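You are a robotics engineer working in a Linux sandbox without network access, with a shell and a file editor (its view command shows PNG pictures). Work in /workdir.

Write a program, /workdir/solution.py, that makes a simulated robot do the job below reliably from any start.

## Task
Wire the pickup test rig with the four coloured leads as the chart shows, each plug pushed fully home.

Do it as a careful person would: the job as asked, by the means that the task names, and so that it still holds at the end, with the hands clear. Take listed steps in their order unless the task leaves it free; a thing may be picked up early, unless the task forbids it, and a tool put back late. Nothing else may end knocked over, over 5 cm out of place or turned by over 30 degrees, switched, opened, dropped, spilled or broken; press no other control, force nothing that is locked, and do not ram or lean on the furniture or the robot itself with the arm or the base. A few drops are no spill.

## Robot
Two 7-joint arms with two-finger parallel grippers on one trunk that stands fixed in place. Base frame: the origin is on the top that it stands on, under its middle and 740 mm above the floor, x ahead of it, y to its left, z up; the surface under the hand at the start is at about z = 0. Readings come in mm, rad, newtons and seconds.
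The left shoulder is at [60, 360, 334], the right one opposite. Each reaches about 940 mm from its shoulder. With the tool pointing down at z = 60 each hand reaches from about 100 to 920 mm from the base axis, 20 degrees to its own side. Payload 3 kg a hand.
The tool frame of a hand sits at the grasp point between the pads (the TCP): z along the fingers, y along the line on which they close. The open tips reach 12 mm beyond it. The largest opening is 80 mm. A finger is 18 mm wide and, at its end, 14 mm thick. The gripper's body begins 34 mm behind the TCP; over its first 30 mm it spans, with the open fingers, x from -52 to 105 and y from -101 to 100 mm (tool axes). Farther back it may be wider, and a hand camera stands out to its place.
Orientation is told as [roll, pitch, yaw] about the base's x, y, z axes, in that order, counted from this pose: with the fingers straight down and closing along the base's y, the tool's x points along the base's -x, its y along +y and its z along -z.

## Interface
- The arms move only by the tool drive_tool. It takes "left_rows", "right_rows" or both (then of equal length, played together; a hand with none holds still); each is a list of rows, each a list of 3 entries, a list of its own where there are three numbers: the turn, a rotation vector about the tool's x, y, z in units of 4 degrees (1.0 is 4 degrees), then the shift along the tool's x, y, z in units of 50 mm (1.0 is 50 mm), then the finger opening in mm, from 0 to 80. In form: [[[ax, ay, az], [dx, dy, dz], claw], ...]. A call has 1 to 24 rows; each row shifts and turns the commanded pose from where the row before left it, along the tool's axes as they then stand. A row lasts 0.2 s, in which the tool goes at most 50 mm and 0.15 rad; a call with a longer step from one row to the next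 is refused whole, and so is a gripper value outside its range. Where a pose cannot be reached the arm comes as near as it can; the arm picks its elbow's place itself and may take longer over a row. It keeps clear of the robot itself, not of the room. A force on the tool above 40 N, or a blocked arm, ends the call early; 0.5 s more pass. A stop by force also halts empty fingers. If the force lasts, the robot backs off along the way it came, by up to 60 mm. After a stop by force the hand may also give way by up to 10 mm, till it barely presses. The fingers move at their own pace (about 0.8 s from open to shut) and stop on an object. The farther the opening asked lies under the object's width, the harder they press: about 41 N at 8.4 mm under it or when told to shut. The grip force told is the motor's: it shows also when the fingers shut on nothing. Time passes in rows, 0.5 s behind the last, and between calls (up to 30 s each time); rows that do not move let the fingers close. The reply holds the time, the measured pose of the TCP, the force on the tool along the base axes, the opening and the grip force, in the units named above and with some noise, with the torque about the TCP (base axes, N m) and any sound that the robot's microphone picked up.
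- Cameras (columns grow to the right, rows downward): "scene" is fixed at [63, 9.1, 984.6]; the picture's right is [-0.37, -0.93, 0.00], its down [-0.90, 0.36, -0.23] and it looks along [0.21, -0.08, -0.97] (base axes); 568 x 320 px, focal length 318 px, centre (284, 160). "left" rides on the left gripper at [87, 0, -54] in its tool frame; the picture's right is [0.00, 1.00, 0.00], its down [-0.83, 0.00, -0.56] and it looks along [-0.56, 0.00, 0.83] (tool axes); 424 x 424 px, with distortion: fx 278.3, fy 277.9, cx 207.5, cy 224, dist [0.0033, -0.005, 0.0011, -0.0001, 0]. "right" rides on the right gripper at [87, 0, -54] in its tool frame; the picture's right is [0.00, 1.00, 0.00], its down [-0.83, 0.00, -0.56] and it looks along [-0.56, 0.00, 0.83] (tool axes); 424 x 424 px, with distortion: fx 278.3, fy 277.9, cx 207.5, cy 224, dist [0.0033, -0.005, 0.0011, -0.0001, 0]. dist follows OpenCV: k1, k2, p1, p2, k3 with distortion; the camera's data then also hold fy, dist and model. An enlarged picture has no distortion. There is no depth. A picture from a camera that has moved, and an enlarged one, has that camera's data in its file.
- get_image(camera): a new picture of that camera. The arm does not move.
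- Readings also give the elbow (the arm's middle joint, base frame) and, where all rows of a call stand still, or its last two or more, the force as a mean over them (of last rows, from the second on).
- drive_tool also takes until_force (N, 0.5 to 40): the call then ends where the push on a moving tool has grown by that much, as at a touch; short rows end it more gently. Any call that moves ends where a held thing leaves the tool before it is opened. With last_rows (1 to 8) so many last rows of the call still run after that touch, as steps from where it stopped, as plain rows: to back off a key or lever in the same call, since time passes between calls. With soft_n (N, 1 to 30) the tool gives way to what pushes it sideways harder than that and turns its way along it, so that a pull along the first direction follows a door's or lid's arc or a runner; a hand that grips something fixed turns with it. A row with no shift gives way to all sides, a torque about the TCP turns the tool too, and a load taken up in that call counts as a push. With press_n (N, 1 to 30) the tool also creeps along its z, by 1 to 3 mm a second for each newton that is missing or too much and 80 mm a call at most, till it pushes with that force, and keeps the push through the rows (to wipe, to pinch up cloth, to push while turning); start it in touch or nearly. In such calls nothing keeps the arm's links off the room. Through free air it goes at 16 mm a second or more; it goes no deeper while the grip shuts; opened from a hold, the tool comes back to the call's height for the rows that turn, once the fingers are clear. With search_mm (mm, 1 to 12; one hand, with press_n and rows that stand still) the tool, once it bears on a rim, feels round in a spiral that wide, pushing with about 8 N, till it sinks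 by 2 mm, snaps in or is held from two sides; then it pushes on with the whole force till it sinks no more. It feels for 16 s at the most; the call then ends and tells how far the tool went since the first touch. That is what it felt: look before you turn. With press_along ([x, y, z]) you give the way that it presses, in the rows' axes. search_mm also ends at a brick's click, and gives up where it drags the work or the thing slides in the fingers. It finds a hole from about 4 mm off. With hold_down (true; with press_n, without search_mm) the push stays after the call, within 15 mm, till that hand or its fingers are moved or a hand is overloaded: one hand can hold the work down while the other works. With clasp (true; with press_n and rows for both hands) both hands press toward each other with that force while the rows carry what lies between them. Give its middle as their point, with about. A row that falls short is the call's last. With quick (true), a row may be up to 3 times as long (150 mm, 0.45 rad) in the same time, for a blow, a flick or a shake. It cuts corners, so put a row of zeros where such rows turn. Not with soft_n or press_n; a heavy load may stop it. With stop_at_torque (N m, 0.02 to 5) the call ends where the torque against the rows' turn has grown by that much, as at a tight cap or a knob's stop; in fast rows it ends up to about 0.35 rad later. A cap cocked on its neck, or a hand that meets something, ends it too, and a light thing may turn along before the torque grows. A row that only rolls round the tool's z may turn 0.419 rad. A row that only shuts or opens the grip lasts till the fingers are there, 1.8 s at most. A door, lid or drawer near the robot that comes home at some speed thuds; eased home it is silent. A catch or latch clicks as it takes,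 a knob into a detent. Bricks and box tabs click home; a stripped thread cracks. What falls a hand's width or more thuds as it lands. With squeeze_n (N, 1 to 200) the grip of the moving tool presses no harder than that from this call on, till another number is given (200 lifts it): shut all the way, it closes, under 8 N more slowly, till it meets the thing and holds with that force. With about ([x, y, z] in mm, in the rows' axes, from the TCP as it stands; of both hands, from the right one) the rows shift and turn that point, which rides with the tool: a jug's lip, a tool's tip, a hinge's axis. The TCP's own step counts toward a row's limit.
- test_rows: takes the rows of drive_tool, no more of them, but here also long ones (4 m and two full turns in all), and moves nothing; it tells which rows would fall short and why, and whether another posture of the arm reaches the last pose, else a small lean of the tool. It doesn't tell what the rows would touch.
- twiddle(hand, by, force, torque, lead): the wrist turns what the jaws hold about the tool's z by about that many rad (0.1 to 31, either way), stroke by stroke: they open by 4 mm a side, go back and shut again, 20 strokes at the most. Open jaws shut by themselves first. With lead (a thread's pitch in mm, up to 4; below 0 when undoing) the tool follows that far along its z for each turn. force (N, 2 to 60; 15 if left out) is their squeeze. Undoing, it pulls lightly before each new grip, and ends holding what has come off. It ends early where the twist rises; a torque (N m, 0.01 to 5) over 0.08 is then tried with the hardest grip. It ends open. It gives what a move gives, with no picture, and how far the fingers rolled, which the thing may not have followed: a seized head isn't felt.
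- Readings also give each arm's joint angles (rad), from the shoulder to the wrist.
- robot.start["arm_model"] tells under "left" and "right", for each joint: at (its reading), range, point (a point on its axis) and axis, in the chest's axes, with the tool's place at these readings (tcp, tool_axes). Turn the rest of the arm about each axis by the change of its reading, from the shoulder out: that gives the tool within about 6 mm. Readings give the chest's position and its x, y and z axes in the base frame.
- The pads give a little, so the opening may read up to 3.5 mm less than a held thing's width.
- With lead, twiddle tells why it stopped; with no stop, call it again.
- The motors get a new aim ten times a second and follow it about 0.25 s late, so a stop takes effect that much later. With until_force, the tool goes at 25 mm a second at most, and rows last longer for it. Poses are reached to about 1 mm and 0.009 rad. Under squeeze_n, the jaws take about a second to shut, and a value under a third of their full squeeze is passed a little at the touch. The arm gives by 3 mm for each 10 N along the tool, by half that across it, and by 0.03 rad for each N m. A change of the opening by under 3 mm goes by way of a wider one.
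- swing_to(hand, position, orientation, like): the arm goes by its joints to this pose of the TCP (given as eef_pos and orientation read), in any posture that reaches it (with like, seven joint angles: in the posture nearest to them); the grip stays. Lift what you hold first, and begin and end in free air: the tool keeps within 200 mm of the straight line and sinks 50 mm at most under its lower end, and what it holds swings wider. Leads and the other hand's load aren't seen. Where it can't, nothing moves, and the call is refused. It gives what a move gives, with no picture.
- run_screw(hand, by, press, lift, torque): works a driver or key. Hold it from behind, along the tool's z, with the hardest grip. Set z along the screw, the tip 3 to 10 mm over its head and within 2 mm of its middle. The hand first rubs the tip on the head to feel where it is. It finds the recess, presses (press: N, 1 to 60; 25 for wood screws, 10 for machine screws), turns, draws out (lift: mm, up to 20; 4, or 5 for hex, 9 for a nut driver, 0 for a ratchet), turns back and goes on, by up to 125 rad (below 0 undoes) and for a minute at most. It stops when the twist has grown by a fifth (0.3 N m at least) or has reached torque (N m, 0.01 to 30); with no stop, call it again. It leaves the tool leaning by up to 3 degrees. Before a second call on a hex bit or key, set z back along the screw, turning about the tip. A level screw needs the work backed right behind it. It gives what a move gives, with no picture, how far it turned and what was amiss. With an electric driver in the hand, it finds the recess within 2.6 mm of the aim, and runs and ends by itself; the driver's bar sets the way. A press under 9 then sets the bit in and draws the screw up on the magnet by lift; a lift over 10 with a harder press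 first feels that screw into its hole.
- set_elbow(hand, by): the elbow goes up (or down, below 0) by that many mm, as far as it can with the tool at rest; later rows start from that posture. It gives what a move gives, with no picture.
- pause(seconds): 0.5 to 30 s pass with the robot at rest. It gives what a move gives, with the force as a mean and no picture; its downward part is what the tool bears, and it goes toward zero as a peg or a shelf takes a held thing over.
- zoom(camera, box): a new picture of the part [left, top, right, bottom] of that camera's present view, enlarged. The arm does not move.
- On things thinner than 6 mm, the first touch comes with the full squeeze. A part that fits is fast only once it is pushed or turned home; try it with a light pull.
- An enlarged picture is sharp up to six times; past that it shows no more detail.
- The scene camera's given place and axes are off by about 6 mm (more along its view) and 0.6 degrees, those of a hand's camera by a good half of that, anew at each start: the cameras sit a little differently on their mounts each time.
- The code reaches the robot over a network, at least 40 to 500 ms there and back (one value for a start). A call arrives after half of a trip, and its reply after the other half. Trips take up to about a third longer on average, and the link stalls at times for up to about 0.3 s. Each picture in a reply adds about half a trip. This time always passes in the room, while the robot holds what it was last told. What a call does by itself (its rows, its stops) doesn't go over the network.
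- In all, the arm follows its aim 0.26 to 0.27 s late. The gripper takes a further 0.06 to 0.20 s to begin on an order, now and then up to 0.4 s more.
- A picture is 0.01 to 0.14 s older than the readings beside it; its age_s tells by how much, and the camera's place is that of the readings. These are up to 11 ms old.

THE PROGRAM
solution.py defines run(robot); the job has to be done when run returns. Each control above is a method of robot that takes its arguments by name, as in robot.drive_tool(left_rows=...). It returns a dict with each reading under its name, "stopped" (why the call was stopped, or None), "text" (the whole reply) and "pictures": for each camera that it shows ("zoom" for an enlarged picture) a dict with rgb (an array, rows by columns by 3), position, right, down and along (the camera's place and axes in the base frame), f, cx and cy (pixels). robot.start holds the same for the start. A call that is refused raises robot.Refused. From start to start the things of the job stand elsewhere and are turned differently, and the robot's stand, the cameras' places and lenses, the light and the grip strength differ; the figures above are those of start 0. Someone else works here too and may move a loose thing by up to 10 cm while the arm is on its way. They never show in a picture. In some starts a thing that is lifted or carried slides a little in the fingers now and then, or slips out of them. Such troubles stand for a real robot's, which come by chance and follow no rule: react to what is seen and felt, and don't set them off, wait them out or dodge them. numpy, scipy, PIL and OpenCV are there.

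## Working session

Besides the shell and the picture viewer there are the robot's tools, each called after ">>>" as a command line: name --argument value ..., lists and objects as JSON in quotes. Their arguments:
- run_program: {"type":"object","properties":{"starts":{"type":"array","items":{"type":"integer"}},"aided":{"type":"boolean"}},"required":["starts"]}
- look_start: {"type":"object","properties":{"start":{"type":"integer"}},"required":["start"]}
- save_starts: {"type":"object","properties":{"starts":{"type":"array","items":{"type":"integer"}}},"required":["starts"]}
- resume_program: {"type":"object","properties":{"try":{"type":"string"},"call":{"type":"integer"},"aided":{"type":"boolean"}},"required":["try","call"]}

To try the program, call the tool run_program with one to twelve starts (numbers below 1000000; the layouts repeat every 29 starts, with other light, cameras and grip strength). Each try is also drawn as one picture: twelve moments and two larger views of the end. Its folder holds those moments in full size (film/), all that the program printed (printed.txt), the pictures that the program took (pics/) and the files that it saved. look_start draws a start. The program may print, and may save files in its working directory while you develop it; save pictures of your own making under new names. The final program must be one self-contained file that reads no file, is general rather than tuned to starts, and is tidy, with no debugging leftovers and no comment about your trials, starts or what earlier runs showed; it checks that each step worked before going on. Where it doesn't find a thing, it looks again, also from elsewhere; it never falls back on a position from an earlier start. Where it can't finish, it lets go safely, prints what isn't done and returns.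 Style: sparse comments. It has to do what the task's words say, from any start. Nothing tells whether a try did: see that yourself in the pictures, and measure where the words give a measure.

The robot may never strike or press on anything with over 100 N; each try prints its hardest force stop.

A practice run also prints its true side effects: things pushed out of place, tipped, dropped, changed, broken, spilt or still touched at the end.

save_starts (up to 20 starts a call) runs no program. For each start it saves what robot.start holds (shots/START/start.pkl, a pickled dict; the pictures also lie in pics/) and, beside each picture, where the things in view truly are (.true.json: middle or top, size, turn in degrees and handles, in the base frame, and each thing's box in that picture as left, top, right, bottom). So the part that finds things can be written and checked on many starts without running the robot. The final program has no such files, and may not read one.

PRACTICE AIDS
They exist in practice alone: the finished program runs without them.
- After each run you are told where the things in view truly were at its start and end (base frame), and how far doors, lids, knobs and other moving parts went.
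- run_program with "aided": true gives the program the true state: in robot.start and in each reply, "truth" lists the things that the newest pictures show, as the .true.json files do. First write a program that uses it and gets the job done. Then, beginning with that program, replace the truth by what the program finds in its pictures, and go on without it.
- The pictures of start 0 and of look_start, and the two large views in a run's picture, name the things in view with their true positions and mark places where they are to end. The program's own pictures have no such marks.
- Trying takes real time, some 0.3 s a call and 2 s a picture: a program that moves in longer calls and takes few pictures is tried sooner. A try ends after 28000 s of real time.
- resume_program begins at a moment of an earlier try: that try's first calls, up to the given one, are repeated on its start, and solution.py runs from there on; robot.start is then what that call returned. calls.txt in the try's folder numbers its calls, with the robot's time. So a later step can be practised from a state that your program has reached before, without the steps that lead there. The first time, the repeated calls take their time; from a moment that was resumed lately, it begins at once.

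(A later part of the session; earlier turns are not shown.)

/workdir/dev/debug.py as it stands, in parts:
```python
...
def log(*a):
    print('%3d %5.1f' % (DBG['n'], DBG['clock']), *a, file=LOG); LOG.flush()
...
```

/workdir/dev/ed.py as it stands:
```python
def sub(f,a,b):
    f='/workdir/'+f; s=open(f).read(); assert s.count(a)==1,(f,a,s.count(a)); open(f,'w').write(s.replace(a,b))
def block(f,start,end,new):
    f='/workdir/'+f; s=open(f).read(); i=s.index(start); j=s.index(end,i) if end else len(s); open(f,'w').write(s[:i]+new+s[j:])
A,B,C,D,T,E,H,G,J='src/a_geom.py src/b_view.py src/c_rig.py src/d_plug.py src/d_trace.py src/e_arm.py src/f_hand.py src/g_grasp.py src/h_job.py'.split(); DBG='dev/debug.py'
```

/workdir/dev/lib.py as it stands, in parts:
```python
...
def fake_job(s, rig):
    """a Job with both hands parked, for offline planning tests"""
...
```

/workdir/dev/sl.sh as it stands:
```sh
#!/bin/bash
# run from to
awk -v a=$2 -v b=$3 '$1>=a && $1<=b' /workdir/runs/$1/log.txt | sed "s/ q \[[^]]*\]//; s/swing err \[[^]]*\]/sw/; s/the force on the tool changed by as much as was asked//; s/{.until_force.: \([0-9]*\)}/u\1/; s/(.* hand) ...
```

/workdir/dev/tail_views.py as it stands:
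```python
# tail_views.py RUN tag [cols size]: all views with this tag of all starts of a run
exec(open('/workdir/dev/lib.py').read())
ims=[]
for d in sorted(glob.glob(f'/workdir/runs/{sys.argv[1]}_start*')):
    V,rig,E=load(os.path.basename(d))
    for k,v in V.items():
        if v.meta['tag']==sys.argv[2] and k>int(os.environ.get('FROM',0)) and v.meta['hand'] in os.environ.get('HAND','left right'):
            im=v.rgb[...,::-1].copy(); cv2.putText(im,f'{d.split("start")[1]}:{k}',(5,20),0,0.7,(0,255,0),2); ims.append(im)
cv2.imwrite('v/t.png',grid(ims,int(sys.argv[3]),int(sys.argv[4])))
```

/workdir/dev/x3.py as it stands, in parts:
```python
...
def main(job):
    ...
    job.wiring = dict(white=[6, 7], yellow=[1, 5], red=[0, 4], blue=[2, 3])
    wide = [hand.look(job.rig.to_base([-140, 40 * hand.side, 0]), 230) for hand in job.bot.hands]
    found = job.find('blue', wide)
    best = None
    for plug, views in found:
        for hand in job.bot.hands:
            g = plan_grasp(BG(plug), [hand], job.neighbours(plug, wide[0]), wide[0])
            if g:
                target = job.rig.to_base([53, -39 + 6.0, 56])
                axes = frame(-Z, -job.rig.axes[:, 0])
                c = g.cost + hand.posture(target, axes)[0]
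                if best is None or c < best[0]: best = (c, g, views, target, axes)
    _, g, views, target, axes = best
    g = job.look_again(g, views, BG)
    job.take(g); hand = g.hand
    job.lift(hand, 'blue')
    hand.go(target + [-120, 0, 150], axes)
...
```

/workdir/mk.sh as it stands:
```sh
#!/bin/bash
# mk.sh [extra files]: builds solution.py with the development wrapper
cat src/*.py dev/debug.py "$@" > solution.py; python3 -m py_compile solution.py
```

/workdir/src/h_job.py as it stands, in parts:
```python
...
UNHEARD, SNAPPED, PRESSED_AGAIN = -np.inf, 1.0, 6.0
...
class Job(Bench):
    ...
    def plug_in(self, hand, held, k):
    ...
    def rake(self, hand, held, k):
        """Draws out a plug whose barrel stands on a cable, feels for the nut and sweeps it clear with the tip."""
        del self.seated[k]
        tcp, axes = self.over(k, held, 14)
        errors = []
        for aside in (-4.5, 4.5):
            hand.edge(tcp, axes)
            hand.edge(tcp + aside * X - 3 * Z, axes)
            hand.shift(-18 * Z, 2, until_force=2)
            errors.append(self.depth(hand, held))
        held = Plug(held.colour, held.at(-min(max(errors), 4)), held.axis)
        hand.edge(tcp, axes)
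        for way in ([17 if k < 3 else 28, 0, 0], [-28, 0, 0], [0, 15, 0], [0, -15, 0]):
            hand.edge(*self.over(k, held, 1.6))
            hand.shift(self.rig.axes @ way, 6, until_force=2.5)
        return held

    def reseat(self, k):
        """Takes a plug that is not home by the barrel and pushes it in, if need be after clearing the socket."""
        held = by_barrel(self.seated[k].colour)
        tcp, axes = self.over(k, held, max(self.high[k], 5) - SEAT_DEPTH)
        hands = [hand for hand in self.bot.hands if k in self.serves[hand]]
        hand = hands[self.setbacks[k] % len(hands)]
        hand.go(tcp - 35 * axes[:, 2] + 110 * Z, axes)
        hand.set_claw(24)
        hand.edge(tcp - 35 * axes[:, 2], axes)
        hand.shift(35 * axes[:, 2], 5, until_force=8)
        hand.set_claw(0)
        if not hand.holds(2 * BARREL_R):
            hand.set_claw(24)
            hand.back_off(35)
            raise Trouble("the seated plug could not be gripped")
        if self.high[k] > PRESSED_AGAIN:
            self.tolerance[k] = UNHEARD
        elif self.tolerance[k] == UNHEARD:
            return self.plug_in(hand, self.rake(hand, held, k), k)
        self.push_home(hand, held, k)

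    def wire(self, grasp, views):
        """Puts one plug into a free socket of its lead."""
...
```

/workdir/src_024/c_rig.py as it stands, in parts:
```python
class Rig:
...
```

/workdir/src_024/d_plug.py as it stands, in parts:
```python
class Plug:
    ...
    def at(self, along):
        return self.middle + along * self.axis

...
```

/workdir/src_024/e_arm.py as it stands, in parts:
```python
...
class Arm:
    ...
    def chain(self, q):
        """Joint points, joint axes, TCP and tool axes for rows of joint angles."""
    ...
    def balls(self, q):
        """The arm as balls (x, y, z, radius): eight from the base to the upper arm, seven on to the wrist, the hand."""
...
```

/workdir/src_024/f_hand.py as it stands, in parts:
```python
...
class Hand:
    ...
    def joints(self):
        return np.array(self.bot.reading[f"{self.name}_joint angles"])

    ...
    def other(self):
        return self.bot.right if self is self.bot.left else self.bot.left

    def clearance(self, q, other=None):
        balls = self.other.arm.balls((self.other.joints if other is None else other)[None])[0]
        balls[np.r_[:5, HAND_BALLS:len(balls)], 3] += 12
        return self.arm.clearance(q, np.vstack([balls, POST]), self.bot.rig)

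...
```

View /workdir/v/t.png

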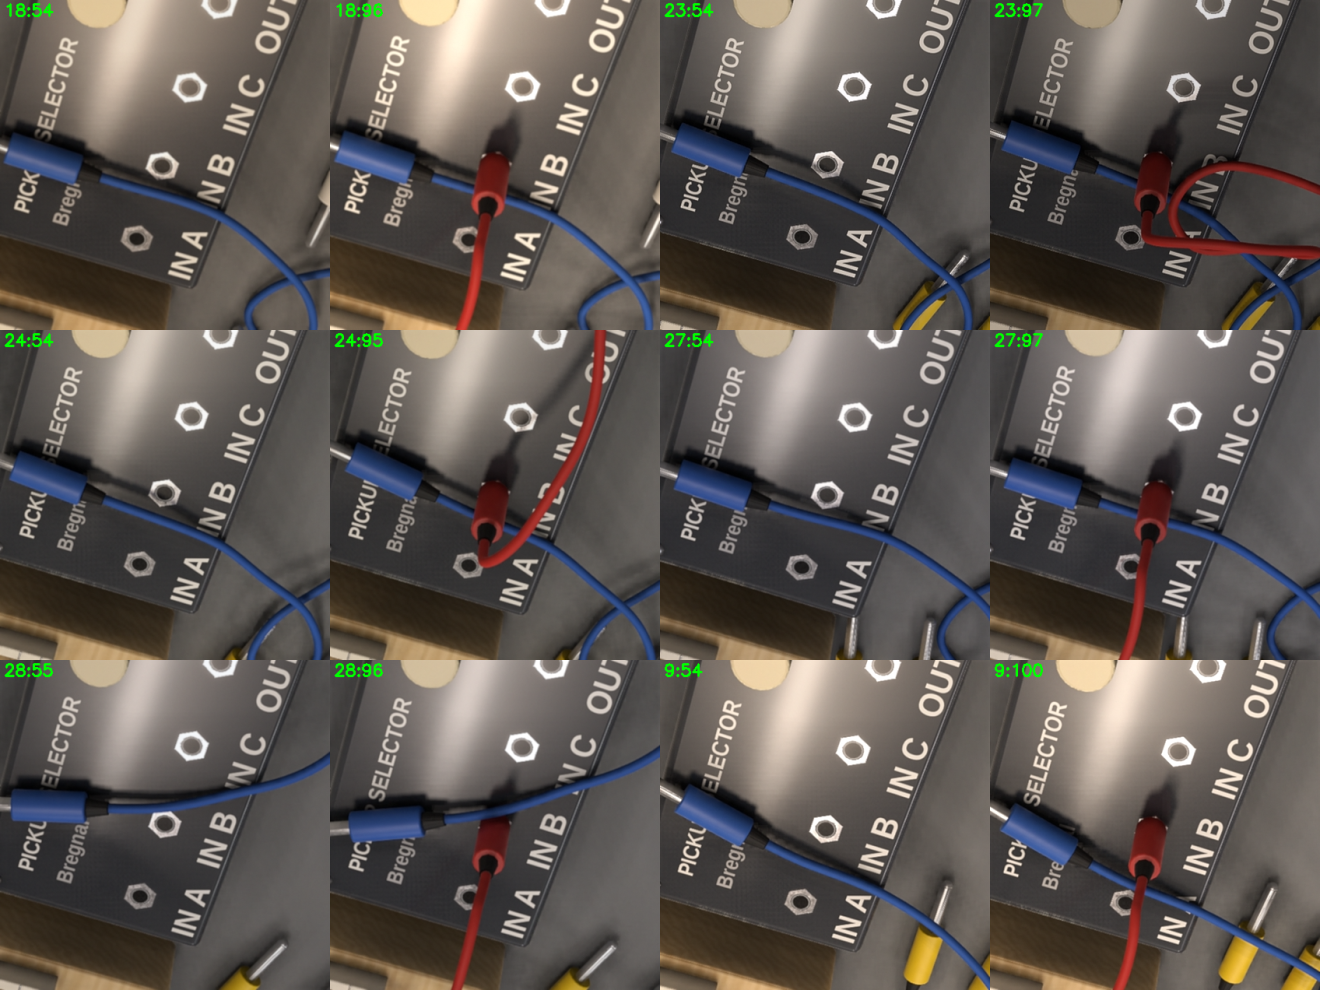

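```bash
cd /workdir && sed -i 's/-39 + 6.0, 56/-39 - 4.0, 56/' dev/x3.py && ./mk.sh dev/x3.py
```

```text
(no output)
```

>>> run_program --starts '[23,24,27,18]' --aided true

```text
start 23: the program ran to its end; ended at 184 s after 95 calls; force stops 0; side effects: none; picture: runs/028_start23/film.png
truly, at the start (base frame, mm): red patch lead middle [212.0, 94.0, 3.0]; red jack plug middle [173.0, -37.0, 7.0], turned 179.0 degrees; red jack plug middle [212.0, -43.0, 7.0], turned -31.0 degrees; yellow patch lead middle [329.0, 113.0, 3.0]; yellow jack plug middle [294.0, -16.0, 7.0], turned 170.0 degrees; yellow jack plug middle [333.0, -26.0, 7.0], turned 176.0 degrees; blue patch lead middle [242.0, -318.0, 3.0]; blue jack plug middle [210.0, -184.0, 7.0], turned -4.0 degrees; blue jack plug middle [250.0, -181.0, 7.0], turned -10.0 degrees; white patch lead middle [355.0, -338.0, 3.0]; white jack plug middle [302.0, -216.0, 7.0], turned 19.0 degrees; white jack plug middle [339.0, -201.0, 7.0], turned 18.0 degrees; wiring chart middle [612.0, -17.0, 133.0], turned -88.0 degrees; pickup cover middle [385.0, 355.0, 17.0], turned -90.0 degrees
truly, at the end (base frame, mm): red patch lead middle [350.0, -172.0, 49.0]; red jack plug middle [410.0, -109.0, 51.0], turned -100.0 degrees; red jack plug middle [227.0, -64.0, 7.0], turned 48.0 degrees; yellow patch lead middle [329.0, 113.0, 3.0]; yellow jack plug middle [294.0, -16.0, 7.0], turned 171.0 degrees; yellow jack plug middle [334.0, -26.0, 7.0], turned 167.0 degrees; blue patch lead middle [322.0, -56.0, 21.0]; blue jack plug middle [213.0, -169.0, 7.0], turned -43.0 degrees; blue jack plug middle [465.0, -110.0, 52.0], turned 71.0 degrees; white patch lead middle [355.0, -338.0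, 3.0]; white jack plug middle [302.0, -216.0, 7.0], turned 19.0 degrees; white jack plug middle [339.0, -201.0, 7.0], turned 18.0 degrees
All plugs are home.
{}

start 24: the program ran to its end; ended at 242 s after 137 calls; force stops 0; side effects: none; picture: runs/028_start24/film.png
truly, at the start (base frame, mm): red patch lead middle [277.0, 89.0, 3.0]; red jack plug middle [202.0, -26.0, 7.0], turned 164.0 degrees; red jack plug middle [238.0, -42.0, 7.0], turned -53.0 degrees; yellow patch lead middle [342.0, 141.0, 4.0]; yellow jack plug middle [301.0, 14.0, 7.0], turned 169.0 degrees; yellow jack plug middle [340.0, 4.0, 7.0], turned 172.0 degrees; blue patch lead middle [263.0, -298.0, 3.0]; blue jack plug middle [203.0, -175.0, 7.0], turned 9.0 degrees; blue jack plug middle [241.0, -163.0, 7.0], turned 2.0 degrees; white patch lead middle [347.0, -357.0, 3.0]; white jack plug middle [319.0, -230.0, 7.0], turned 12.0 degrees; white jack plug middle [358.0, -220.0, 7.0], turned -22.0 degrees; wiring chart middle [597.0, -121.0, 133.0], turned -96.0 degrees; pickup cover middle [385.0, 355.0, 17.0], turned -90.0 degrees; pickup leaflet middle [593.0, 520.0, 133.0], turned -90.0 degrees
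truly, at the end (base frame, mm): red patch lead middle [365.0, -113.0, 57.0]; red jack plug middle [226.0, -61.0, 7.0], turned -146.0 degrees; red jack plug middle [410.0, -109.0, 51.0], turned -98.0 degrees; yellow patch lead middle [344.0, 141.0, 3.0]; yellow jack plug middle [302.0, 14.0, 7.0], turned -21.0 degrees; yellow jack plug middle [340.0, 4.0, 7.0], turned -18.0 degrees; blue patch lead middle [326.0, -62.0, 24.0]; blue jack plug middle [202.0, -168.0, 7.0], turned -57.0 degrees; blue jack plug middle [481.0, -105.0, 52.0], turned 73.0 degrees; white patch lead middle [347.0, -357.0, 3.0]; white jack plug middle [319.0, -230.0, 7.0], turned 12.0 degrees; white jack plug middle [358.0, -220.0, 7.0], turned -22.0 degrees
All plugs are home.
{4: 1}

start 27: the program ran to its end; ended at 180 s after 97 calls; force stops 0; side effects: none; picture: runs/028_start27/film.png
truly, at the start (base frame, mm): red jack plug middle [192.0, -20.0, 7.0], turned -140.0 degrees; red jack plug middle [225.0, 2.0, 7.0], turned 10.0 degrees; yellow patch lead middle [318.0, 138.0, 3.0]; yellow jack plug middle [327.0, 1.0, 7.0], turned -161.0 degrees; yellow jack plug middle [366.0, 10.0, 7.0], turned -155.0 degrees; blue patch lead middle [271.0, -298.0, 3.0]; blue jack plug middle [188.0, -189.0, 7.0], turned 20.0 degrees; blue jack plug middle [223.0, -170.0, 7.0], turned 14.0 degrees; white patch lead middle [374.0, -375.0, 3.0]; white jack plug middle [307.0, -264.0, 7.0], turned 33.0 degrees; white jack plug middle [339.0, -240.0, 7.0], turned -12.0 degrees; wiring chart middle [609.0, -28.0, 133.0], turned -92.0 degrees
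truly, at the end (base frame, mm): red patch lead middle [391.0, -8.0, 74.0]; red jack plug middle [241.0, -24.0, 8.0], turned -77.0 degrees; red jack plug middle [410.0, -109.0, 51.0], turned 86.0 degrees; yellow patch lead middle [318.0, 138.0, 3.0]; yellow jack plug middle [327.0, 1.0, 7.0], turned -166.0 degrees; yellow jack plug middle [366.0, 10.0, 7.0], turned -155.0 degrees; blue patch lead middle [321.0, -28.0, 22.0]; blue jack plug middle [467.0, -117.0, 52.0], turned -119.0 degrees; blue jack plug middle [226.0, -157.0, 7.0], turned 169.0 degrees; white patch lead middle [374.0, -375.0, 3.0]; white jack plug middle [307.0, -264.0, 7.0], turned 33.0 degrees; white jack plug middle [339.0, -240.0, 7.0], turned -12.0 degrees
All plugs are home.
{}

start 18: the program ran to its end; ended at 269 s after 138 calls; force stops 0; side effects: none; picture: runs/028_start18/film.png
truly, at the start (base frame, mm): red patch lead middle [166.0, 100.0, 3.0]; red jack plug middle [164.0, -37.0, 7.0], turned -166.0 degrees; red jack plug middle [203.0, -32.0, 7.0], turned -16.0 degrees; yellow patch lead middle [348.0, 168.0, 3.0]; yellow jack plug middle [306.0, 37.0, 7.0], turned 177.0 degrees; yellow jack plug middle [346.0, 31.0, 7.0], turned -176.0 degrees; blue patch lead middle [219.0, -284.0, 3.0]; blue jack plug middle [176.0, -154.0, 7.0], turned 1.0 degrees; blue jack plug middle [215.0, -147.0, 7.0], turned -5.0 degrees; white patch lead middle [299.0, -237.0, 3.0]; white jack plug middle [283.0, -101.0, 7.0], turned -10.0 degrees; white jack plug middle [323.0, -102.0, 7.0], turned -9.0 degrees; wiring chart middle [623.0, -69.0, 133.0], turned -92.0 degrees
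truly, at the end (base frame, mm): red patch lead middle [362.0, -172.0, 64.0]; red jack plug middle [410.0, -109.0, 51.0], turned -87.0 degrees; red jack plug middle [242.0, -71.0, 8.0], turned 50.0 degrees; yellow patch lead middle [348.0, 168.0, 3.0]; yellow jack plug middle [306.0, 37.0, 7.0], turned 177.0 degrees; yellow jack plug middle [346.0, 31.0, 7.0], turned -176.0 degrees; blue patch lead middle [317.0, -64.0, 23.0]; blue jack plug middle [174.0, -147.0, 7.0], turned -66.0 degrees; blue jack plug middle [471.0, -111.0, 52.0], turned 73.0 degrees; white patch lead middle [299.0, -237.0, 3.0]; white jack plug middle [283.0, -101.0, 7.0], turned 179.0 degrees; white jack plug middle [323.0, -102.0, 7.0], turned -9.0 degrees
All plugs are home.
{4: 1}
```

```bash
cd /workdir && for s in 18 24; do echo == $s; dev/sl.sh 028_start$s 80 140 170 | grep -v 'seated\|>' | sed 's/the [a-z]* tool went since the first touch//' | head -60; done; FROM=45 HAND=right python3 dev/tail_views.py 028 main 4 330
```

```text
== 18
 80 162.7 . l 0 sw [419.8 329.9 500.1] F [-0.1 0.1 -0.2] g 36.3
 81 164.0 . l 1 [420. 329.9 500.1] F [0.4 0.1 0.2] g 79.6
 82 167.5 . r 0 sw [ 409.7 -109.5 212.3] F [ 0. -0.1 0.3] g 13.0
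 83 168.7 . r 0 sw [ 409.5 -109.2 137.4] F [-0.5 0.3 0. ] g 13.0
 84 169.8 . r 0 sw [ 410.4 -108.9 103.4] F [0.3 0.5 0. ] g 13.0
 85 171.6 . r 5 u5 [ 410.3 -109. 85. ] F [1.6 0.6 2.1] g 13.0
 86 175.1 . r 14 {'press_n': 18, 'soft_n': 1} [ 410.8 -108.9 74.7] F [ 0.2 0.5 19.1] g 13.0
 87 177.7 . r 1 [ 410.6 -109. 75.3] F [-0.8 0.2 1. ] g 20.2
 88 178.7 . r 0 sw [ 409.6 -109.5 79.5] F [-0.5 0.1 0.8] g 20.2
 89 179.8 . r 1 [ 409.7 -109.5 79.5] F [-1.1 -0.3 0. ] g 13.1
 90 183.4 . r 14 {'press_n': 18, 'soft_n': 1} [ 410.3 -109.2 77.2] F [-0.6 -0.7 18. ] g 13.1
 91 184.9 . r 1 [ 410.2 -109.2 77.4] F [-1.5 0. -0.3] g 20.0
 92 185.9 . r 0 sw [ 410.3 -109.4 79.5] F [ 0.4 -0.4 -0.2] g 20.0
 93 187.1 . r 1 [ 410.3 -109.5 79.5] F [ 1. -0.9 0.5] g 12.9
 94 190.7 . r 14 {'press_n': 18, 'soft_n': 1} [ 411. -109.4 78.8] F [-0.1 -0.6 17.8] g 12.9
 95 192.8 . r 1 [ 410.9 -109.4 79.1] F [-0.2 -1.2 0. ] g 20.2
 96 194.1 . r 0 sw [ 424.2 -109.6 111.3] F [0.6 0.1 0.4] g 20.2
 97 198.7 . r 9 u5 [ 399.4 -110.3 204.6] F [ 0.1 -0.5 -0.3] g 20.2
 98 202.7 . r 0 sw [ 420. -330.2 500. ] F [0.1 0.1 0.5] g 20.2
 99 204.3 . r 1 [ 419.9 -330.2 500.1] F [ 0.9 0.5 -0.1] g 79.5
101 204.3 height red -109 0.5 [55.0]
102 208.2 . r 0 sw [ 337. -135.9 352. ] F [-0.4 -0.8 0.3] g 79.5
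103 210.6 . r 0 sw [ 339.1 -106.1 264.8] F [-0.2 -0.2 -0.7] g 79.5
104 210.6 height red -109 2.5 [55.0]
105 213.4 . r 0 sw [ 336.9 -134.6 351.8] F [0. 0.6 0.7] g 79.5
106 216.4 . r 0 sw [ 420.1 -330.1 500.2] F [ 0.8 0.1 -0.1] g 79.5
106 216.4 < look_at_socket 2.5
107 220.8 . l 0 sw [ 422.9 -108.6 216. ] F [-0.6 -0.1 0.5] g 79.6
108 222.3 . l 1 [ 423.3 -109.1 216. ] F [ 0.6 0.7 -0.4] g 24.8
109 223.5 . l 0 sw [ 423.5 -109.2 106.3] F [0.6 0.1 0.2] g 24.8
110 225.7 . l 7 u8 [ 409.9 -109.1 73.4] F [0.2 0.6 0.9] g 24.8
111 227.1 . l 1 [ 409.2 -109.3 73.9] F [0.7 0.4 0.2] g 13.0
112 228.2 . l 0 sw [ 409.8 -108.9 110.9] F [ 0.4 0.4 -0.3] g 13.0
113 229.2 . l 0 sw [ 404.9 -108.9 108.4] F [ 0.7 1.4 -1.1] g 13.0
114 231.2 . l 9 u2 [ 405.4 -109.4 99.5] F [ 0.4 -0.7 0.3] g 13.0 stopped in row 6 
115 232.1 . l 0 sw [ 409.6 -109. 110.9] F [-0.2 0.2 -0.6] g 13.0
116 233.1 . l 0 sw [ 413.9 -108.9 108.2] F [0.3 0.6 0.2] g 13.0
117 235.1 . l 9 u2 [ 414.1 -109.2 99.7] F [ 0.6 -0.4 0.3] g 13.0 stopped in row 6 
118 236.1 . l 0 sw [ 409.7 -109.1 110.9] F [-0.6 -0.6 -0.5] g 13.0
119 237.1 . l 0 sw [ 409.7 -109.2 101. ] F [-0.1 0.8 -0.6] g 13.0
120 238.9 . l 5 {'until_force': 2.5} [ 437.4 -109.4 101.3] F [-0.2 0.4 -0.3] g 13.0
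121 240.0 . l 0 sw [ 409.5 -108.8 101. ] F [ 0. -0.4 -0.5] g 13.0
122 241.9 . l 5 {'until_force': 2.5} [ 381.8 -109.1 101.3] F [-0.2 -0.1 0.7] g 13.0
123 243.0 . l 0 sw [ 409.4 -109.2 100.6] F [-0.3 -0.6 0.1] g 13.0
124 244.3 . l 3 {'until_force': 2.5} [409.8 -93.7 100.3] F [ 0.1 0. -1.6] g 13.0
125 245.3 . l 0 sw [ 409.4 -109.3 100.9] F [-1. -0.1 -0.4] g 13.0
126 246.7 . l 3 {'until_force': 2.5} [ 410.1 -124.2 100.7] F [-1. 0.7 -0.9] g 13.0
127 247.8 . l 0 sw [ 409.6 -109.3 105.5] F [ 0.6 0.4 -0.1] g 13.0
128 249.8 . l 5 u5 [ 409. -108.9 86.8] F [ 0.1 -0.2 -3.3] g 13.0 stopped in row 5 
129 253.3 . l 14 {'press_n': 18, 'soft_n': 1} [ 409.3 -109. 69.6] F [-0.2 -0.7 17.6] g 13.0 heard: snap
130 255.5 . l 1 [ 409.3 -108.9 69.6] F [0.5 0.7 0. ] g 20.4
131 256.5 . l 0 sw [ 423. -108.9 102. ] F [1.1 0.1 0. ] g 20.4
132 261.5 . l 9 u5 [ 397.9 -108.3 204.9] F [ 0.2 0.4 -0.6] g 20.4
133 265.9 . l 0 sw [420.2 330.3 500.2] F [0.9 0.4 1. ] g 20.4
134 267.4 . l 1 [420. 330. 499.7] F [ 0.1 -0.6 -0.1] g 80.0
136 267.4 height red -109 -3.0 [51.0]
138 267.4 real 389
== 24
 80 145.1 . l 4 [252.3 -53.9 339.5] F [ 0.5 0.2 -0.6] g 13.3
 81 147.1 . r 0 sw [ 419.8 -330.4 500.2] F [-0.5 -0.6 0.3] g 36.6
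 82 148.5 . r 1 [ 420. -330.1 500. ] F [0.8 0. 0.4] g 80.0
 83 151.5 . l 0 sw [ 409.7 -109.3 211.1] F [ 0.2 0.8 -0.8] g 13.3
 84 152.5 . l 0 sw [ 409.9 -108.7 135.8] F [-0.5 -0.3 -0.5] g 13.3
 85 153.4 . l 0 sw [ 409.8 -108.9 102.1] F [-0.5 0.1 0. ] g 13.3
 86 155.0 . l 5 u5 [ 409.7 -109.1 84.1] F [ 0.5 -0.8 3.5] g 13.3
 87 158.4 . l 14 {'press_n': 18, 'soft_n': 1} [ 410.2 -109.2 76. ] F [-0.8 1. 18.5] g 13.3
 88 160.2 . l 1 [ 410. -108.9 76.6] F [ 0.4 -0.4 -0.7] g 20.5
 89 161.1 . l 0 sw [ 409.6 -108.8 78.2] F [-0.5 -0.6 0. ] g 20.5
 90 162.3 . l 1 [ 409.6 -108.9 78.2] F [ 0.3 -0.6 0.4] g 13.5
 91 165.7 . l 14 {'press_n': 18, 'soft_n': 1} [ 410.1 -109.2 77.5] F [-0.7 -0.7 16.4] g 13.5
 92 167.7 . l 1 [ 410.1 -109.2 78. ] F [ 0.2 -0.1 -0.5] g 20.0
 93 168.6 . l 0 sw [ 409.5 -108.2 77.9] F [ 0.5 0.6 -0.9] g 20.0
 94 169.6 . l 1 [ 409.4 -108.4 78. ] F [ 0.2 -0.1 -0.1] g 13.4
 95 173.0 . l 14 {'press_n': 18, 'soft_n': 1} [ 410. -109.1 77.1] F [-1.1 1. 19. ] g 13.4
 96 175.0 . l 1 [ 410.1 -109.1 77.7] F [-0.4 1. -0.2] g 20.4
 97 175.9 . l 0 sw [ 423.8 -109.1 109.3] F [-0.3 0.1 -0.7] g 20.4
 98 180.5 . l 9 u5 [ 399.1 -109.3 204.7] F [ 0.4 -0.1 -0.3] g 20.4
 99 184.8 . l 0 sw [420.2 330.1 500. ] F [ 0.1 -0.2 0. ] g 20.4
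100 186.2 . l 1 [420.2 329.8 499.9] F [ 0.3 -0.2 0.2] g 79.9
102 186.2 height red -109 2.9 [58.0]
103 190.8 . r 0 sw [ 345.3 -111.3 254.4] F [ 0.4 0.7 -0.6] g 80.0
104 190.8 height red -109 5.7 [58.0]
105 195.3 . r 0 sw [ 419.9 -329.9 499.8] F [ 0.5 -0.4 -0.1] g 80.0
105 195.3 < look_at_socket 5.7
106 199.5 . l 0 sw [ 423.4 -109.1 216.5] F [ 0.1 -0.1 -0.6] g 79.9
107 200.7 . l 1 [ 423.4 -109. 216.5] F [-0.3 -0.4 0.6] g 24.6
108 201.8 . l 0 sw [ 423.1 -108.8 107.9] F [-0.2 0.4 0. ] g 24.6
109 203.8 . l 7 u8 [ 408.6 -108.8 74.1] F [ 0.7 -0.6 0.3] g 24.6
110 205.0 . l 1 [ 408.7 -108.8 74.4] F [ 0. -0.1 1. ] g 13.1
111 205.9 . l 0 sw [ 410. -108.7 111. ] F [ 0.7 0.1 -1. ] g 13.1
112 206.8 . l 0 sw [ 405.3 -108.2 108.2] F [-0.3 0.5 0.3] g 13.1
113 208.7 . l 9 u2 [ 405.2 -109. 98.3] F [0. 0.5 0.9] g 13.1 stopped in row 7 
114 209.6 . l 0 sw [ 410. -108.9 110.7] F [0.3 0.3 0.2] g 13.1
115 210.4 . l 0 sw [ 414.3 -108.5 107.8] F [ 0.3 0.6 -0.1] g 13.1
116 211.8 . l 9 u2 [ 414. -109. 105.] F [-0.9 0.3 1.7] g 13.1 stopped in row 4 
117 212.6 . l 0 sw [ 409.9 -108.4 111.2] F [-0.5 -0.6 0.3] g 13.1
118 213.4 . l 0 sw [ 409.9 -108.6 99.4] F [0.2 0.1 0.2] g 13.1
119 215.2 . l 5 {'until_force': 2.5} [ 438.3 -108.7 99.6] F [-0.5 -0.2 -0.2] g 13.1
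120 216.2 . l 0 sw [ 409.6 -108.8 99.8] F [-0.9 -0.5 0.1] g 13.1
121 217.9 . l 5 {'until_force': 2.5} [ 381.7 -109.2 99.5] F [ 0.2 -0.6 -0.1] g 13.1
122 218.8 . l 0 sw [ 409.4 -108.9 99.6] F [ 0.3 0.3 -0.9] g 13.1
123 220.0 . l 3 {'until_force': 2.5} [409.7 -94. 99.8] F [0.1 0.1 0.1] g 13.1
124 220.9 . l 0 sw [ 409.9 -108.3 99.8] F [-0.3 0.1 -0.9] g 13.1
125 222.1 . l 3 {'until_force': 2.5} [ 409.8 -123.5 100.1] F [ 0.1 -0.2 -0.2] g 13.1
126 223.0 . l 0 sw [ 409.5 -108.9 104.2] F [ 0.1 -0.4 0.4] g 13.1
127 224.9 . l 5 u5 [ 408.3 -108.6 85.5] F [-0.9 -0.4 -2.2] g 13.1 stopped in row 5 
128 228.3 . l 14 {'press_n': 18, 'soft_n': 1} [ 409.1 -108.8 68. ] F [ 0.4 -2. 16.8] g 13.1 heard: snap
129 229.9 . l 1 [ 409.2 -108.7 68.1] F [0. 0.1 0.6] g 20.5
130 230.8 . l 0 sw [ 423.3 -108.7 100.1] F [-0.3 -0.3 -0.8] g 20.5
131 235.8 . l 9 u5 [ 397. -108.3 205.3] F [ 0.1 -1.1 0.6] g 20.5
132 240.0 . l 0 sw [420.2 330. 500. ] F [ 0.2 0.3 -1.4] g 20.5
133 241.4 . l 1 [420.3 329.9 499.9] F [-0.5 -0.7 0.3] g 80.1
135 241.4 height red -109 -4.1 [51.0]
137 241.4 real 366
```

View /workdir/v/t.png

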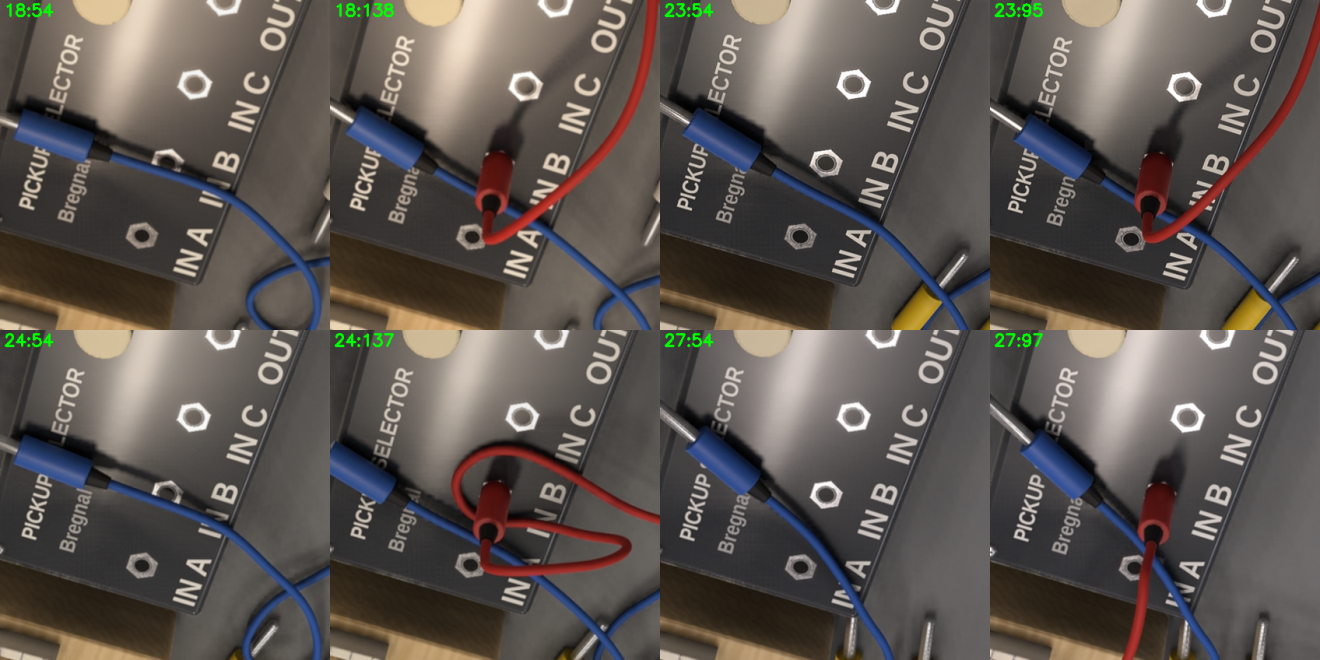

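```bash
cd /workdir && python3 - <<'E'
exec(open('dev/ed.py').read())
sub(J,"""        if self.high[k] > PRESSED_AGAIN:
            self.tolerance[k] = UNHEARD
        elif self.tolerance[k] == UNHEARD:
            return self.plug_in(hand, self.rake(hand, held, k), k)
""","""        if self.tolerance[k] == UNHEARD:
            return self.plug_in(hand, self.rake(hand, held, k), k)
        if self.high[k] > PRESSED_AGAIN:
            self.tolerance[k] = UNHEARD
""")
sub(J,"held.at(-min(max(errors), 4))","held.at(-max((error for error in errors if error < 4), default=0))")
E
grep -h REFUSED runs/02[3468]_start*/log.txt | cut -c1-200 | awk '{$1="";$2="";print}' | uniq | head -20; grep -n -B3 -A12 REFUSED runs/026_start64/log.txt | cut -c1-200 | head -40
```

```text
  . REFUSED swing_to [ 155.2 -177.8 205. ] [ 1.4 0.2 0. 2.2 -0. 0.8 0.8] it found no way there; nothing moved
  . REFUSED swing_to [ 185.4 -198.7 30.4] [ 1.4 0.4 -0. 2.1 0. 0.6 0.8] it found no way there; nothing moved
  . REFUSED swing_to [ 154.8 -179. 205. ] [ 1.5 0.2 -0.1 2.2 0. 0.8 0.8] it found no way there; nothing moved
  . REFUSED swing_to [ 185. -198.6 30.4] [ 1.4 0.4 -0. 2.2 0. 0.6 0.8] it found no way there; nothing moved
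  . REFUSED swing_to [ 154.1 -178.4 205. ] [ 1.4 0.2 0. 2.2 -0. 0.8 0.8] it found no way there; nothing moved
  . REFUSED swing_to [ 242.6 -286.5 205. ] [ 1.3 0.5 -0. 1.7 0. 0.9 0.5] it found no way there; nothing moved
  . REFUSED swing_to [ 268. -308. 118.4] [ 1.3 0.6 0. 1.6 -0. 1. 0.7] it found no way there; nothing moved
  . REFUSED swing_to [ 241.2 -284.5 119.4] [1.2 0.6 0.1 1.5 0. 1.2 0.6] it found no way there; nothing moved
  . REFUSED swing_to [ 240.4 -288.3 60. ] [1.2 0.7 0.1 1.6 0. 1. 0.6] it found no way there; nothing moved
  . REFUSED swing_to [ 247.2 -293.5 205. ] [ 1.3 0.5 -0. 1.7 0. 1. 0.6] it found no way there; nothing moved
  . REFUSED swing_to [ 247.2 -293.5 118.4] [ 1.3 0.5 0. 1.7 -0. 1. 0.6] it found no way there; nothing moved
549-353 689.0    plan <blue [ 266.  -307.9    8.7] [-0.784  0.599 -0.164] 0.81> <G left [ 247.2 -293.5   13.4] (6.4, 0, 20.0, array([  0. ,  -0. , -37.4]), 3.5)> 0.2s
550-353 689.0 > wire [<G left [ 247.2 -293.5   13.4] (6.4, 0, 20.0, array([  0. ,  -0. , -37.4]), 3.5)>]
551-353 689.0 > look_again [<G left [ 247.2 -293.5   13.4] (6.4, 0, 20.0, array([  0. ,  -0. , -37.4]), 3.5)> <function shaft_grips at 0x7f8606ed71a0>]
552:353 689.0      . REFUSED swing_to [ 247.2 -293.5  205. ] [ 1.3  0.5 -0.   1.7  0.   1.   0.6] it found no way there; nothing moved
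553-354 699.0      . l 0 swing err [-0.4 -0.6  0.1] [483.5  13.6 401.2] F [-0.7  0.6  0. ] g 80.0 q [ 0.6 -0.   0.1  1.9  0.   1.2 -0.6]
554:354 699.0      . REFUSED swing_to [ 247.2 -293.5  205. ] [ 1.3  0.5 -0.   1.7  0.   1.   0.6] it found no way there; nothing moved
555-355 701.1      . l 0 swing err [-0.4  0.1 -0.1] [ 380.6 -142.7  255.2] F [-0.7  0.6  0.6] g 80.0 q [ 1.   0.3  0.   1.9 -0.   1.1 -0.1]
556:355 701.1      . REFUSED swing_to [ 247.2 -293.5  205. ] [ 1.3  0.5 -0.   1.7  0.   1.   0.6] it found no way there; nothing moved
557-356 702.9      . l 0 swing err [-0.4  0.5  0. ] [ 353.7 -226.1  272. ] F [-0.7 -0.1  0.3] g 80.0 q [1.  0.4 0.1 1.8 0.1 1.  0.3]
558:356 702.9      . REFUSED swing_to [ 247.2 -293.5  205. ] [ 1.3  0.5 -0.   1.7  0.   1.   0.6] it found no way there; nothing moved
559-357 705.4      . l 0 swing err [ 0.6  0.1 -0.3] [ 258.9 -274.   334.5] F [ 0.4 -0.6 -0.4] g 80.0 q [1.2 0.3 0.  1.7 0.2 1.  0.5]
560-358 707.5      . l 0 swing err [ 0.2 -0.4  0.5] [ 247.4 -293.9  205.5] F [-0.7  1.1 -0.1] g 80.0 q [ 1.3  0.5  0.   1.7 -0.   1.   0.6]
561-359 709.4      . l 1  [ 247.5 -293.8  205.4] F [1.1 0.1 0.2] g 19.8 q [ 1.3  0.5  0.   1.7 -0.   1.   0.6]
562:359 709.4      . REFUSED swing_to [ 247.2 -293.5  118.4] [ 1.3  0.5  0.   1.7 -0.   1.   0.6] it found no way there; nothing moved
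563-360 712.2      . l 6  [ 247.  -293.4  118.6] F [0.2 0.1 0.1] g 19.8 q [ 1.1  0.7  0.3  1.7 -0.2  0.8  0.8]
564-361 712.2    look left look_again x2.0
565-361 712.2    plan <blue [ 267.  -308.     9.4] [-0.79   0.585 -0.184] 0.89> <G left [ 248.  -294.    13.4] (6.4, 0, 20.0, array([  0. ,  -0. , -36.5]), 0.6)> 0.0s
566-361 712.2 < look_again <G left [ 248.  -294.    13.4] (6.4, 0, 20.0, array([  0. ,  -0. , -36.5]), 0.6)>
567-361 712.2 > take [<G left [ 248.  -294.    13.4] (6.4, 0, 20.0, array([  0. ,  -0. , -36.5]), 0.6)>]
568-362 714.7      . l 0 swing err [-0.2 -0.4 -0.2] [ 247.8 -294.4   59.8] F [ 0.  -0.5  0. ] g 19.8 q [ 1.1  0.8  0.2  1.7 -0.2  0.7  0.8]
569-363 718.0      . l 12 {'until_force': 4} [ 247.7 -294.7   13. ] F [ 0.3 -0.6 -0.2] g 19.8 q [ 1.1  0.9  0.2  1.6 -0.3  0.7  0.8]
570-364 719.4      . l 1  [ 247.7 -294.7   13.1] F [-1.2 -1.1  0.2] g 5.6 q [ 1.1  0.9  0.2  1.6 -0.3  0.7  0.8]
571-364 719.4 > lift [left blue]
572-365 724.9      . l 10 {'until_force': 5} [ 247.6 -293.6  131. ] F [-0.2  0.4  0.5] g 5.6 q [ 1.1  0.7  0.3  1.7 -0.2  0.8  0.8]
573-366 728.7      . l 7 {'until_force': 5} [ 254.5 -286.2  205.2] F [-0.1  0.4 -0.3] g 5.6 q [ 1.   0.5  0.3  1.7 -0.2  1.   0.7]
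574-366 728.7 > hand_over [left <blue [-23.4   0.    3.7] [0.983 0.    0.184] 0.89> -156.9]
```

```bash
cd /workdir && cat > dev/t30.py <<'E'
exec(open('/workdir/dev/lib.py').read())
import re
job=fake_job(0,Rig(410,-70,0)); H={'l':job.bot.left,'r':job.bot.right}
rows=[]
for f in sorted(glob.glob('runs/02[3468]_start*/log.txt')):
    for l in open(f):
        m=re.search(r'REFUSED swing_to \[([^]]*)\] \[([^]]*)\]',l)
        if m: 
            q=np.array(m[2].split(),float); p=np.array(m[1].split(),float); h=min('lr',key=lambda h:np.linalg.norm(H[h].arm.chain(q[None])[2][0]-p)); rows.append((h,0,p,q)); continue
        m=re.search(r'\. ([lr]) 0 swing err \[[^]]*\] \[([^]]*)\].* q \[([^]]*)\]',l)
        if m: rows.append((m[1],1,np.array(m[2].split(),float),np.array(m[3].split(),float)))
out=[]
for h,ok,p,q in rows:
    b=H[h].arm.balls(q[None])[0]; o=H[h].other.arm.balls(H[h].other.joints[None])[0]
    d=np.linalg.norm(b[5:,:2]-[10,0],axis=1)-b[5:,3]
    g=np.linalg.norm(b[5:,None,:3]-o[None,:,:3],axis=-1)-b[5:,None,3]-o[None,:,3]
    i,j=np.unravel_index(g.argmin(),g.shape)
    out.append((d.min(),5+d.argmin(),g.min(),i+5,j,h,ok,p,q))
out.sort(key=lambda r:r[0]); seen=set()
for r in out:
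    key=(r[5],r[6],tuple((r[7]/15).round()))
    if key in seen: continue
    seen.add(key)
    if len(seen)<26 or not r[6]: print('%5.0f b%d | other %4.0f b%d-%d'%r[:5],r[5],'ok' if r[6] else 'REFUSED',r[7].round(),r[8])
E
python3 dev/t30.py
```

```text
    9 b13 | other   81 b20-4 l ok [169. -62. 204.] [ 1.3 -0.1  0.1  2.5 -0.1  0.9 -3.5]
   28 b13 | other   27 b17-4 l ok [ 165. -121.  205.] [ 1.2  0.   0.2  2.4 -0.   0.7  1. ]
   28 b13 | other   77 b17-4 l ok [ 175. -125.  205.] [ 1.2  0.   0.2  2.4 -0.   0.7 -0.2]
   30 b13 | other   63 b17-1 l ok [ 158. -139.   60.] [ 1.4  0.4 -0.   2.4  0.   0.4  1.2]
   30 b13 | other   56 b17-1 l ok [ 160. -141.  118.] [ 1.1  0.3  0.3  2.4 -0.2  0.5  1.4]
   36 b13 | other   65 b17-1 l ok [ 156. -140.  118.] [ 1.5  0.3 -0.1  2.4  0.1  0.5  1.2]
   38 b8 | other   24 b20-1 l ok [ 296. -328.   33.] [ 1.3  0.9 -0.   1.4 -0.1  0.7  0.8]
   39 b13 | other  135 b20-1 l ok [166. -59.  60.] [ 1.2  0.3  0.1  2.6 -0.1  0.3 -3.2]
   40 b13 | other  110 b17-4 l ok [174. -36. 204.] [ 1.2 -0.2  0.1  2.6  0.2  0.8  0.5]
   41 b13 | other  163 b18-0 l ok [156. -37.  32.] [ 1.3  0.3  0.   2.6  0.1  0.4 -3. ]
   41 b13 | other  136 b15-4 l ok [186. -74. 118.] [ 1.1  0.1  0.2  2.6 -0.1  0.4 -2.9]
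   41 b13 | other  143 b15-4 l ok [156. -39. 120.] [ 1.3  0.1  0.   2.6  0.   0.6 -3. ]
   41 b13 | other  133 b20-2 l ok [166. -61. 118.] [ 1.3  0.1  0.   2.6 -0.   0.4 -3.3]
   43 b13 | other  160 b17-0 l ok [174. -37.  60.] [ 1.3  0.3 -0.   2.6  0.2  0.5  0.4]
   43 b14 | other   98 b18-3 r ok [230.  50. 235.] [ 1.1 -0.2  0.2  2.5 -0.5  0.8  1. ]
   44 b8 | other   20 b17-1 l ok [ 268. -308.   60.] [ 1.3  0.8 -0.   1.6  0.   0.8  0.7]
   45 b11 | other   20 b17-4 l REFUSED [ 155. -179.  205.] [ 1.5  0.2 -0.1  2.2  0.   0.8  0.8]
   46 b13 | other   96 b18-4 l ok [186. -75. 205.] [ 1.2 -0.1  0.1  2.5  0.   0.7 -3. ]
   47 b13 | other  123 b18-4 l ok [155. -39. 205.] [ 1.3 -0.1  0.   2.5  0.   0.9 -3. ]
   47 b8 | other  104 b13-4 l ok [ 255. -182.   60.] [ 1.6  0.6 -0.4  2.1  0.4  0.5 -0.6]
   48 b13 | other  118 b18-1 l ok [186. -74.  59.] [ 1.2  0.3  0.1  2.5 -0.1  0.3 -2.9]
   49 b11 | other   -1 b17-4 l ok [ 240. -200.  235.] [ 1.4  0.2 -0.   2.  -0.5  0.9  1.1]
   49 b11 | other   54 b15-4 l ok [ 196. -152.   60.] [ 1.4  0.4 -0.   2.3  0.   0.4  0. ]
   49 b11 | other   -0 b17-4 l ok [ 182. -195.  205.] [ 1.4  0.2 -0.   2.1  0.   0.8  1.2]
   49 b10 | other   -4 b17-1 l ok [ 187. -194.   31.] [ 1.4  0.6 -0.   2.1  0.1  0.4  1.1]
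   50 b11 | other   16 b17-1 l REFUSED [ 185. -199.   30.] [ 1.4  0.4 -0.   2.2  0.   0.6  0.8]
   67 b8 | other   24 b13-4 l REFUSED [ 268. -308.  118.] [ 1.3  0.6  0.   1.6 -0.   1.   0.7]
   69 b8 | other   26 b13-4 l REFUSED [ 240. -288.   60.] [1.2 0.7 0.1 1.6 0.  1.  0.6]
   79 b8 | other   39 b17-2 l REFUSED [ 241. -284.  119.] [1.2 0.6 0.1 1.5 0.  1.2 0.6]
   83 b10 | other   28 b17-2 l REFUSED [ 243. -286.  205.] [ 1.3  0.5 -0.   1.7  0.   0.9  0.5]
   83 b10 | other   26 b17-2 l REFUSED [ 247. -294.  205.] [ 1.3  0.5 -0.   1.7  0.   1.   0.6]
   83 b10 | other   26 b17-2 l REFUSED [ 247. -294.  118.] [ 1.3  0.5  0.   1.7 -0.   1.   0.6]
```

```bash
cd /workdir && cat dev/t26.py | head -30; time python3 dev/t26.py > /tmp/c12.txt; sed -i 's/HAND_BALLS:len(balls)\], 3\] += 12/HAND_BALLS:len(balls)], 3] += 12\n        balls[:5, 3] += 13/' src/f_hand.py; python3 dev/t26.py > /tmp/c25.txt; paste /tmp/c12.txt /tmp/c25.txt | cut -c1-200
```

```text
exec(open('/workdir/dev/lib.py').read())
V,rig,E=load('023_start7'); job=fake_job(7,rig); view=V[477]
Grasp.clutter=lambda s,v:0
t=time.time()
for x in (130,160,190,230,290):
    row=[]
    for y in (-330,-260,-200,-130,-60,0,60,130,200):
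        s=''
        for h in range(0,360,60):
            plug=Plug('red',np.array([x,y,7.]),turn(Z,h)@X)
            g=plan_grasp(shaft_grips(plug),job.bot.hands,[],view)
            if g and g.cost<8: s+=g.hand.name[0].upper()
            else:
                g=plan_grasp(barrel_grips(plug),job.bot.hands,[],view); s+='b' if g and g.cost<14 else '.'
        row.append(s)
    print(x,' '.join(row),round(time.time()-t))
job.wiring=dict(red=[0,4])
for giver in job.bot.hands:
  for anc in (None,0,4,3,7):
    job.seated={} if anc is None else {anc:Plug('red',rig.sockets[anc]*[1,1,0]+51*Z,-Z)}
    print(giver.name,anc,[(lambda r:(r[0][0][:2].round().tolist(),r[1]))(job.station(giver,Plug('red',np.array([-23.5,0,5]),X),tw)) for tw in (-200,-70,80)])
130 ...... .L.... LLL... LLLL.L LbLbbL LRbbbL RRbbbb RR.RRR R...RR 76	130 ...... ...... LL.... LLLL.L LbLbbL LRbbbL RRbbbb RR.RRR R....R 70
160 ...... LL.... LLLbbb LLLLLL LLLLbL LLbbbR RRbRRR RRRRRR RbbbRR 114	160 ...... LL.... LLLbbb LLLLbL LLLLbL LLbbbR RRbRRR RRbRRR RbbbRR 117
190 LL.... LLbbbb LLLLbL LLLLLL LLLLRL LLLbRR RRLRRR RRRRRR RRbRRR 132	190 LL.... LLbbb. LLLLbb LLLLLL LLLLRL LLLbRR RRLRRR RRRRRR RbbRRR 148
230 LLbbbL LLLLLL LLLLLL LLLLLL LLLLRL LLLLRR RRLRRR RRRRRR RRRRRR 144	230 LLbbbL LLbbbb LLLLLL LLLLLL LLLLRL LLLLRR RRLRRR RRRRRR RRRRRR 162
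290 LbLLLL bbLLLb bbLLLb bbLLRb bbLLRb LLLLRR RRLRRR RRLRRR RRRRRR 158	290 LbLbLL bbLLLb bbLLLb bbLLRb bbLLRb LLLLRR RRLRRR RRLRRR RRRRRR 173
left None [([230.0, -200.0], -1), ([230.0, -50.0], -1), ([230.0, 50.0], -1)]	left None [([230.0, -200.0], -1), ([230.0, -50.0], -1), ([230.0, 50.0], -1)]
left 0 [([230.0, 50.0], -1), ([230.0, 50.0], -1), ([230.0, 50.0], -1)]	left 0 [([230.0, 50.0], -1), ([230.0, 50.0], -1), ([230.0, 50.0], -1)]
left 4 [([230.0, -200.0], -1), ([230.0, -50.0], -1), ([230.0, 50.0], -1)]	left 4 [([230.0, -200.0], -1), ([230.0, -50.0], -1), ([230.0, 50.0], -1)]
left 3 [([230.0, -150.0], -1), ([230.0, -50.0], -1), ([230.0, 50.0], -1)]	left 3 [([230.0, -150.0], -1), ([230.0, -50.0], -1), ([230.0, 50.0], -1)]
left 7 [([230.0, -200.0], -1), ([230.0, -50.0], -1), ([230.0, -50.0], -1)]	left 7 [([230.0, -200.0], -1), ([230.0, -50.0], -1), ([230.0, -50.0], -1)]
right None [([230.0, -200.0], -1), ([230.0, -50.0], 1), ([230.0, 100.0], 1)]	right None [([230.0, -200.0], -1), ([230.0, -50.0], 1), ([230.0, 100.0], 1)]
right 0 [([230.0, -50.0], 1), ([230.0, -50.0], 1), ([230.0, 100.0], 1)]	right 0 [([230.0, -50.0], 1), ([230.0, -50.0], 1), ([230.0, 100.0], 1)]
right 4 [([230.0, -50.0], 1), ([230.0, -50.0], 1), ([230.0, 0.0], 1)]	right 4 [([230.0, -50.0], 1), ([230.0, -50.0], 1), ([230.0, 0.0], 1)]
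right 3 [([230.0, -50.0], 1), ([230.0, -50.0], 1), ([230.0, 50.0], 1)]	right 3 [([230.0, -50.0], 1), ([230.0, -50.0], 1), ([230.0, 50.0], 1)]
right 7 [([230.0, -200.0], -1), ([230.0, -200.0], -1), ([230.0, -200.0], -1)]	right 7 [([230.0, -200.0], -1), ([230.0, -200.0], -1), ([230.0, -200.0], -1)]
real	2m45.528s
user	2m44.883s
sys	0m0.308s
```

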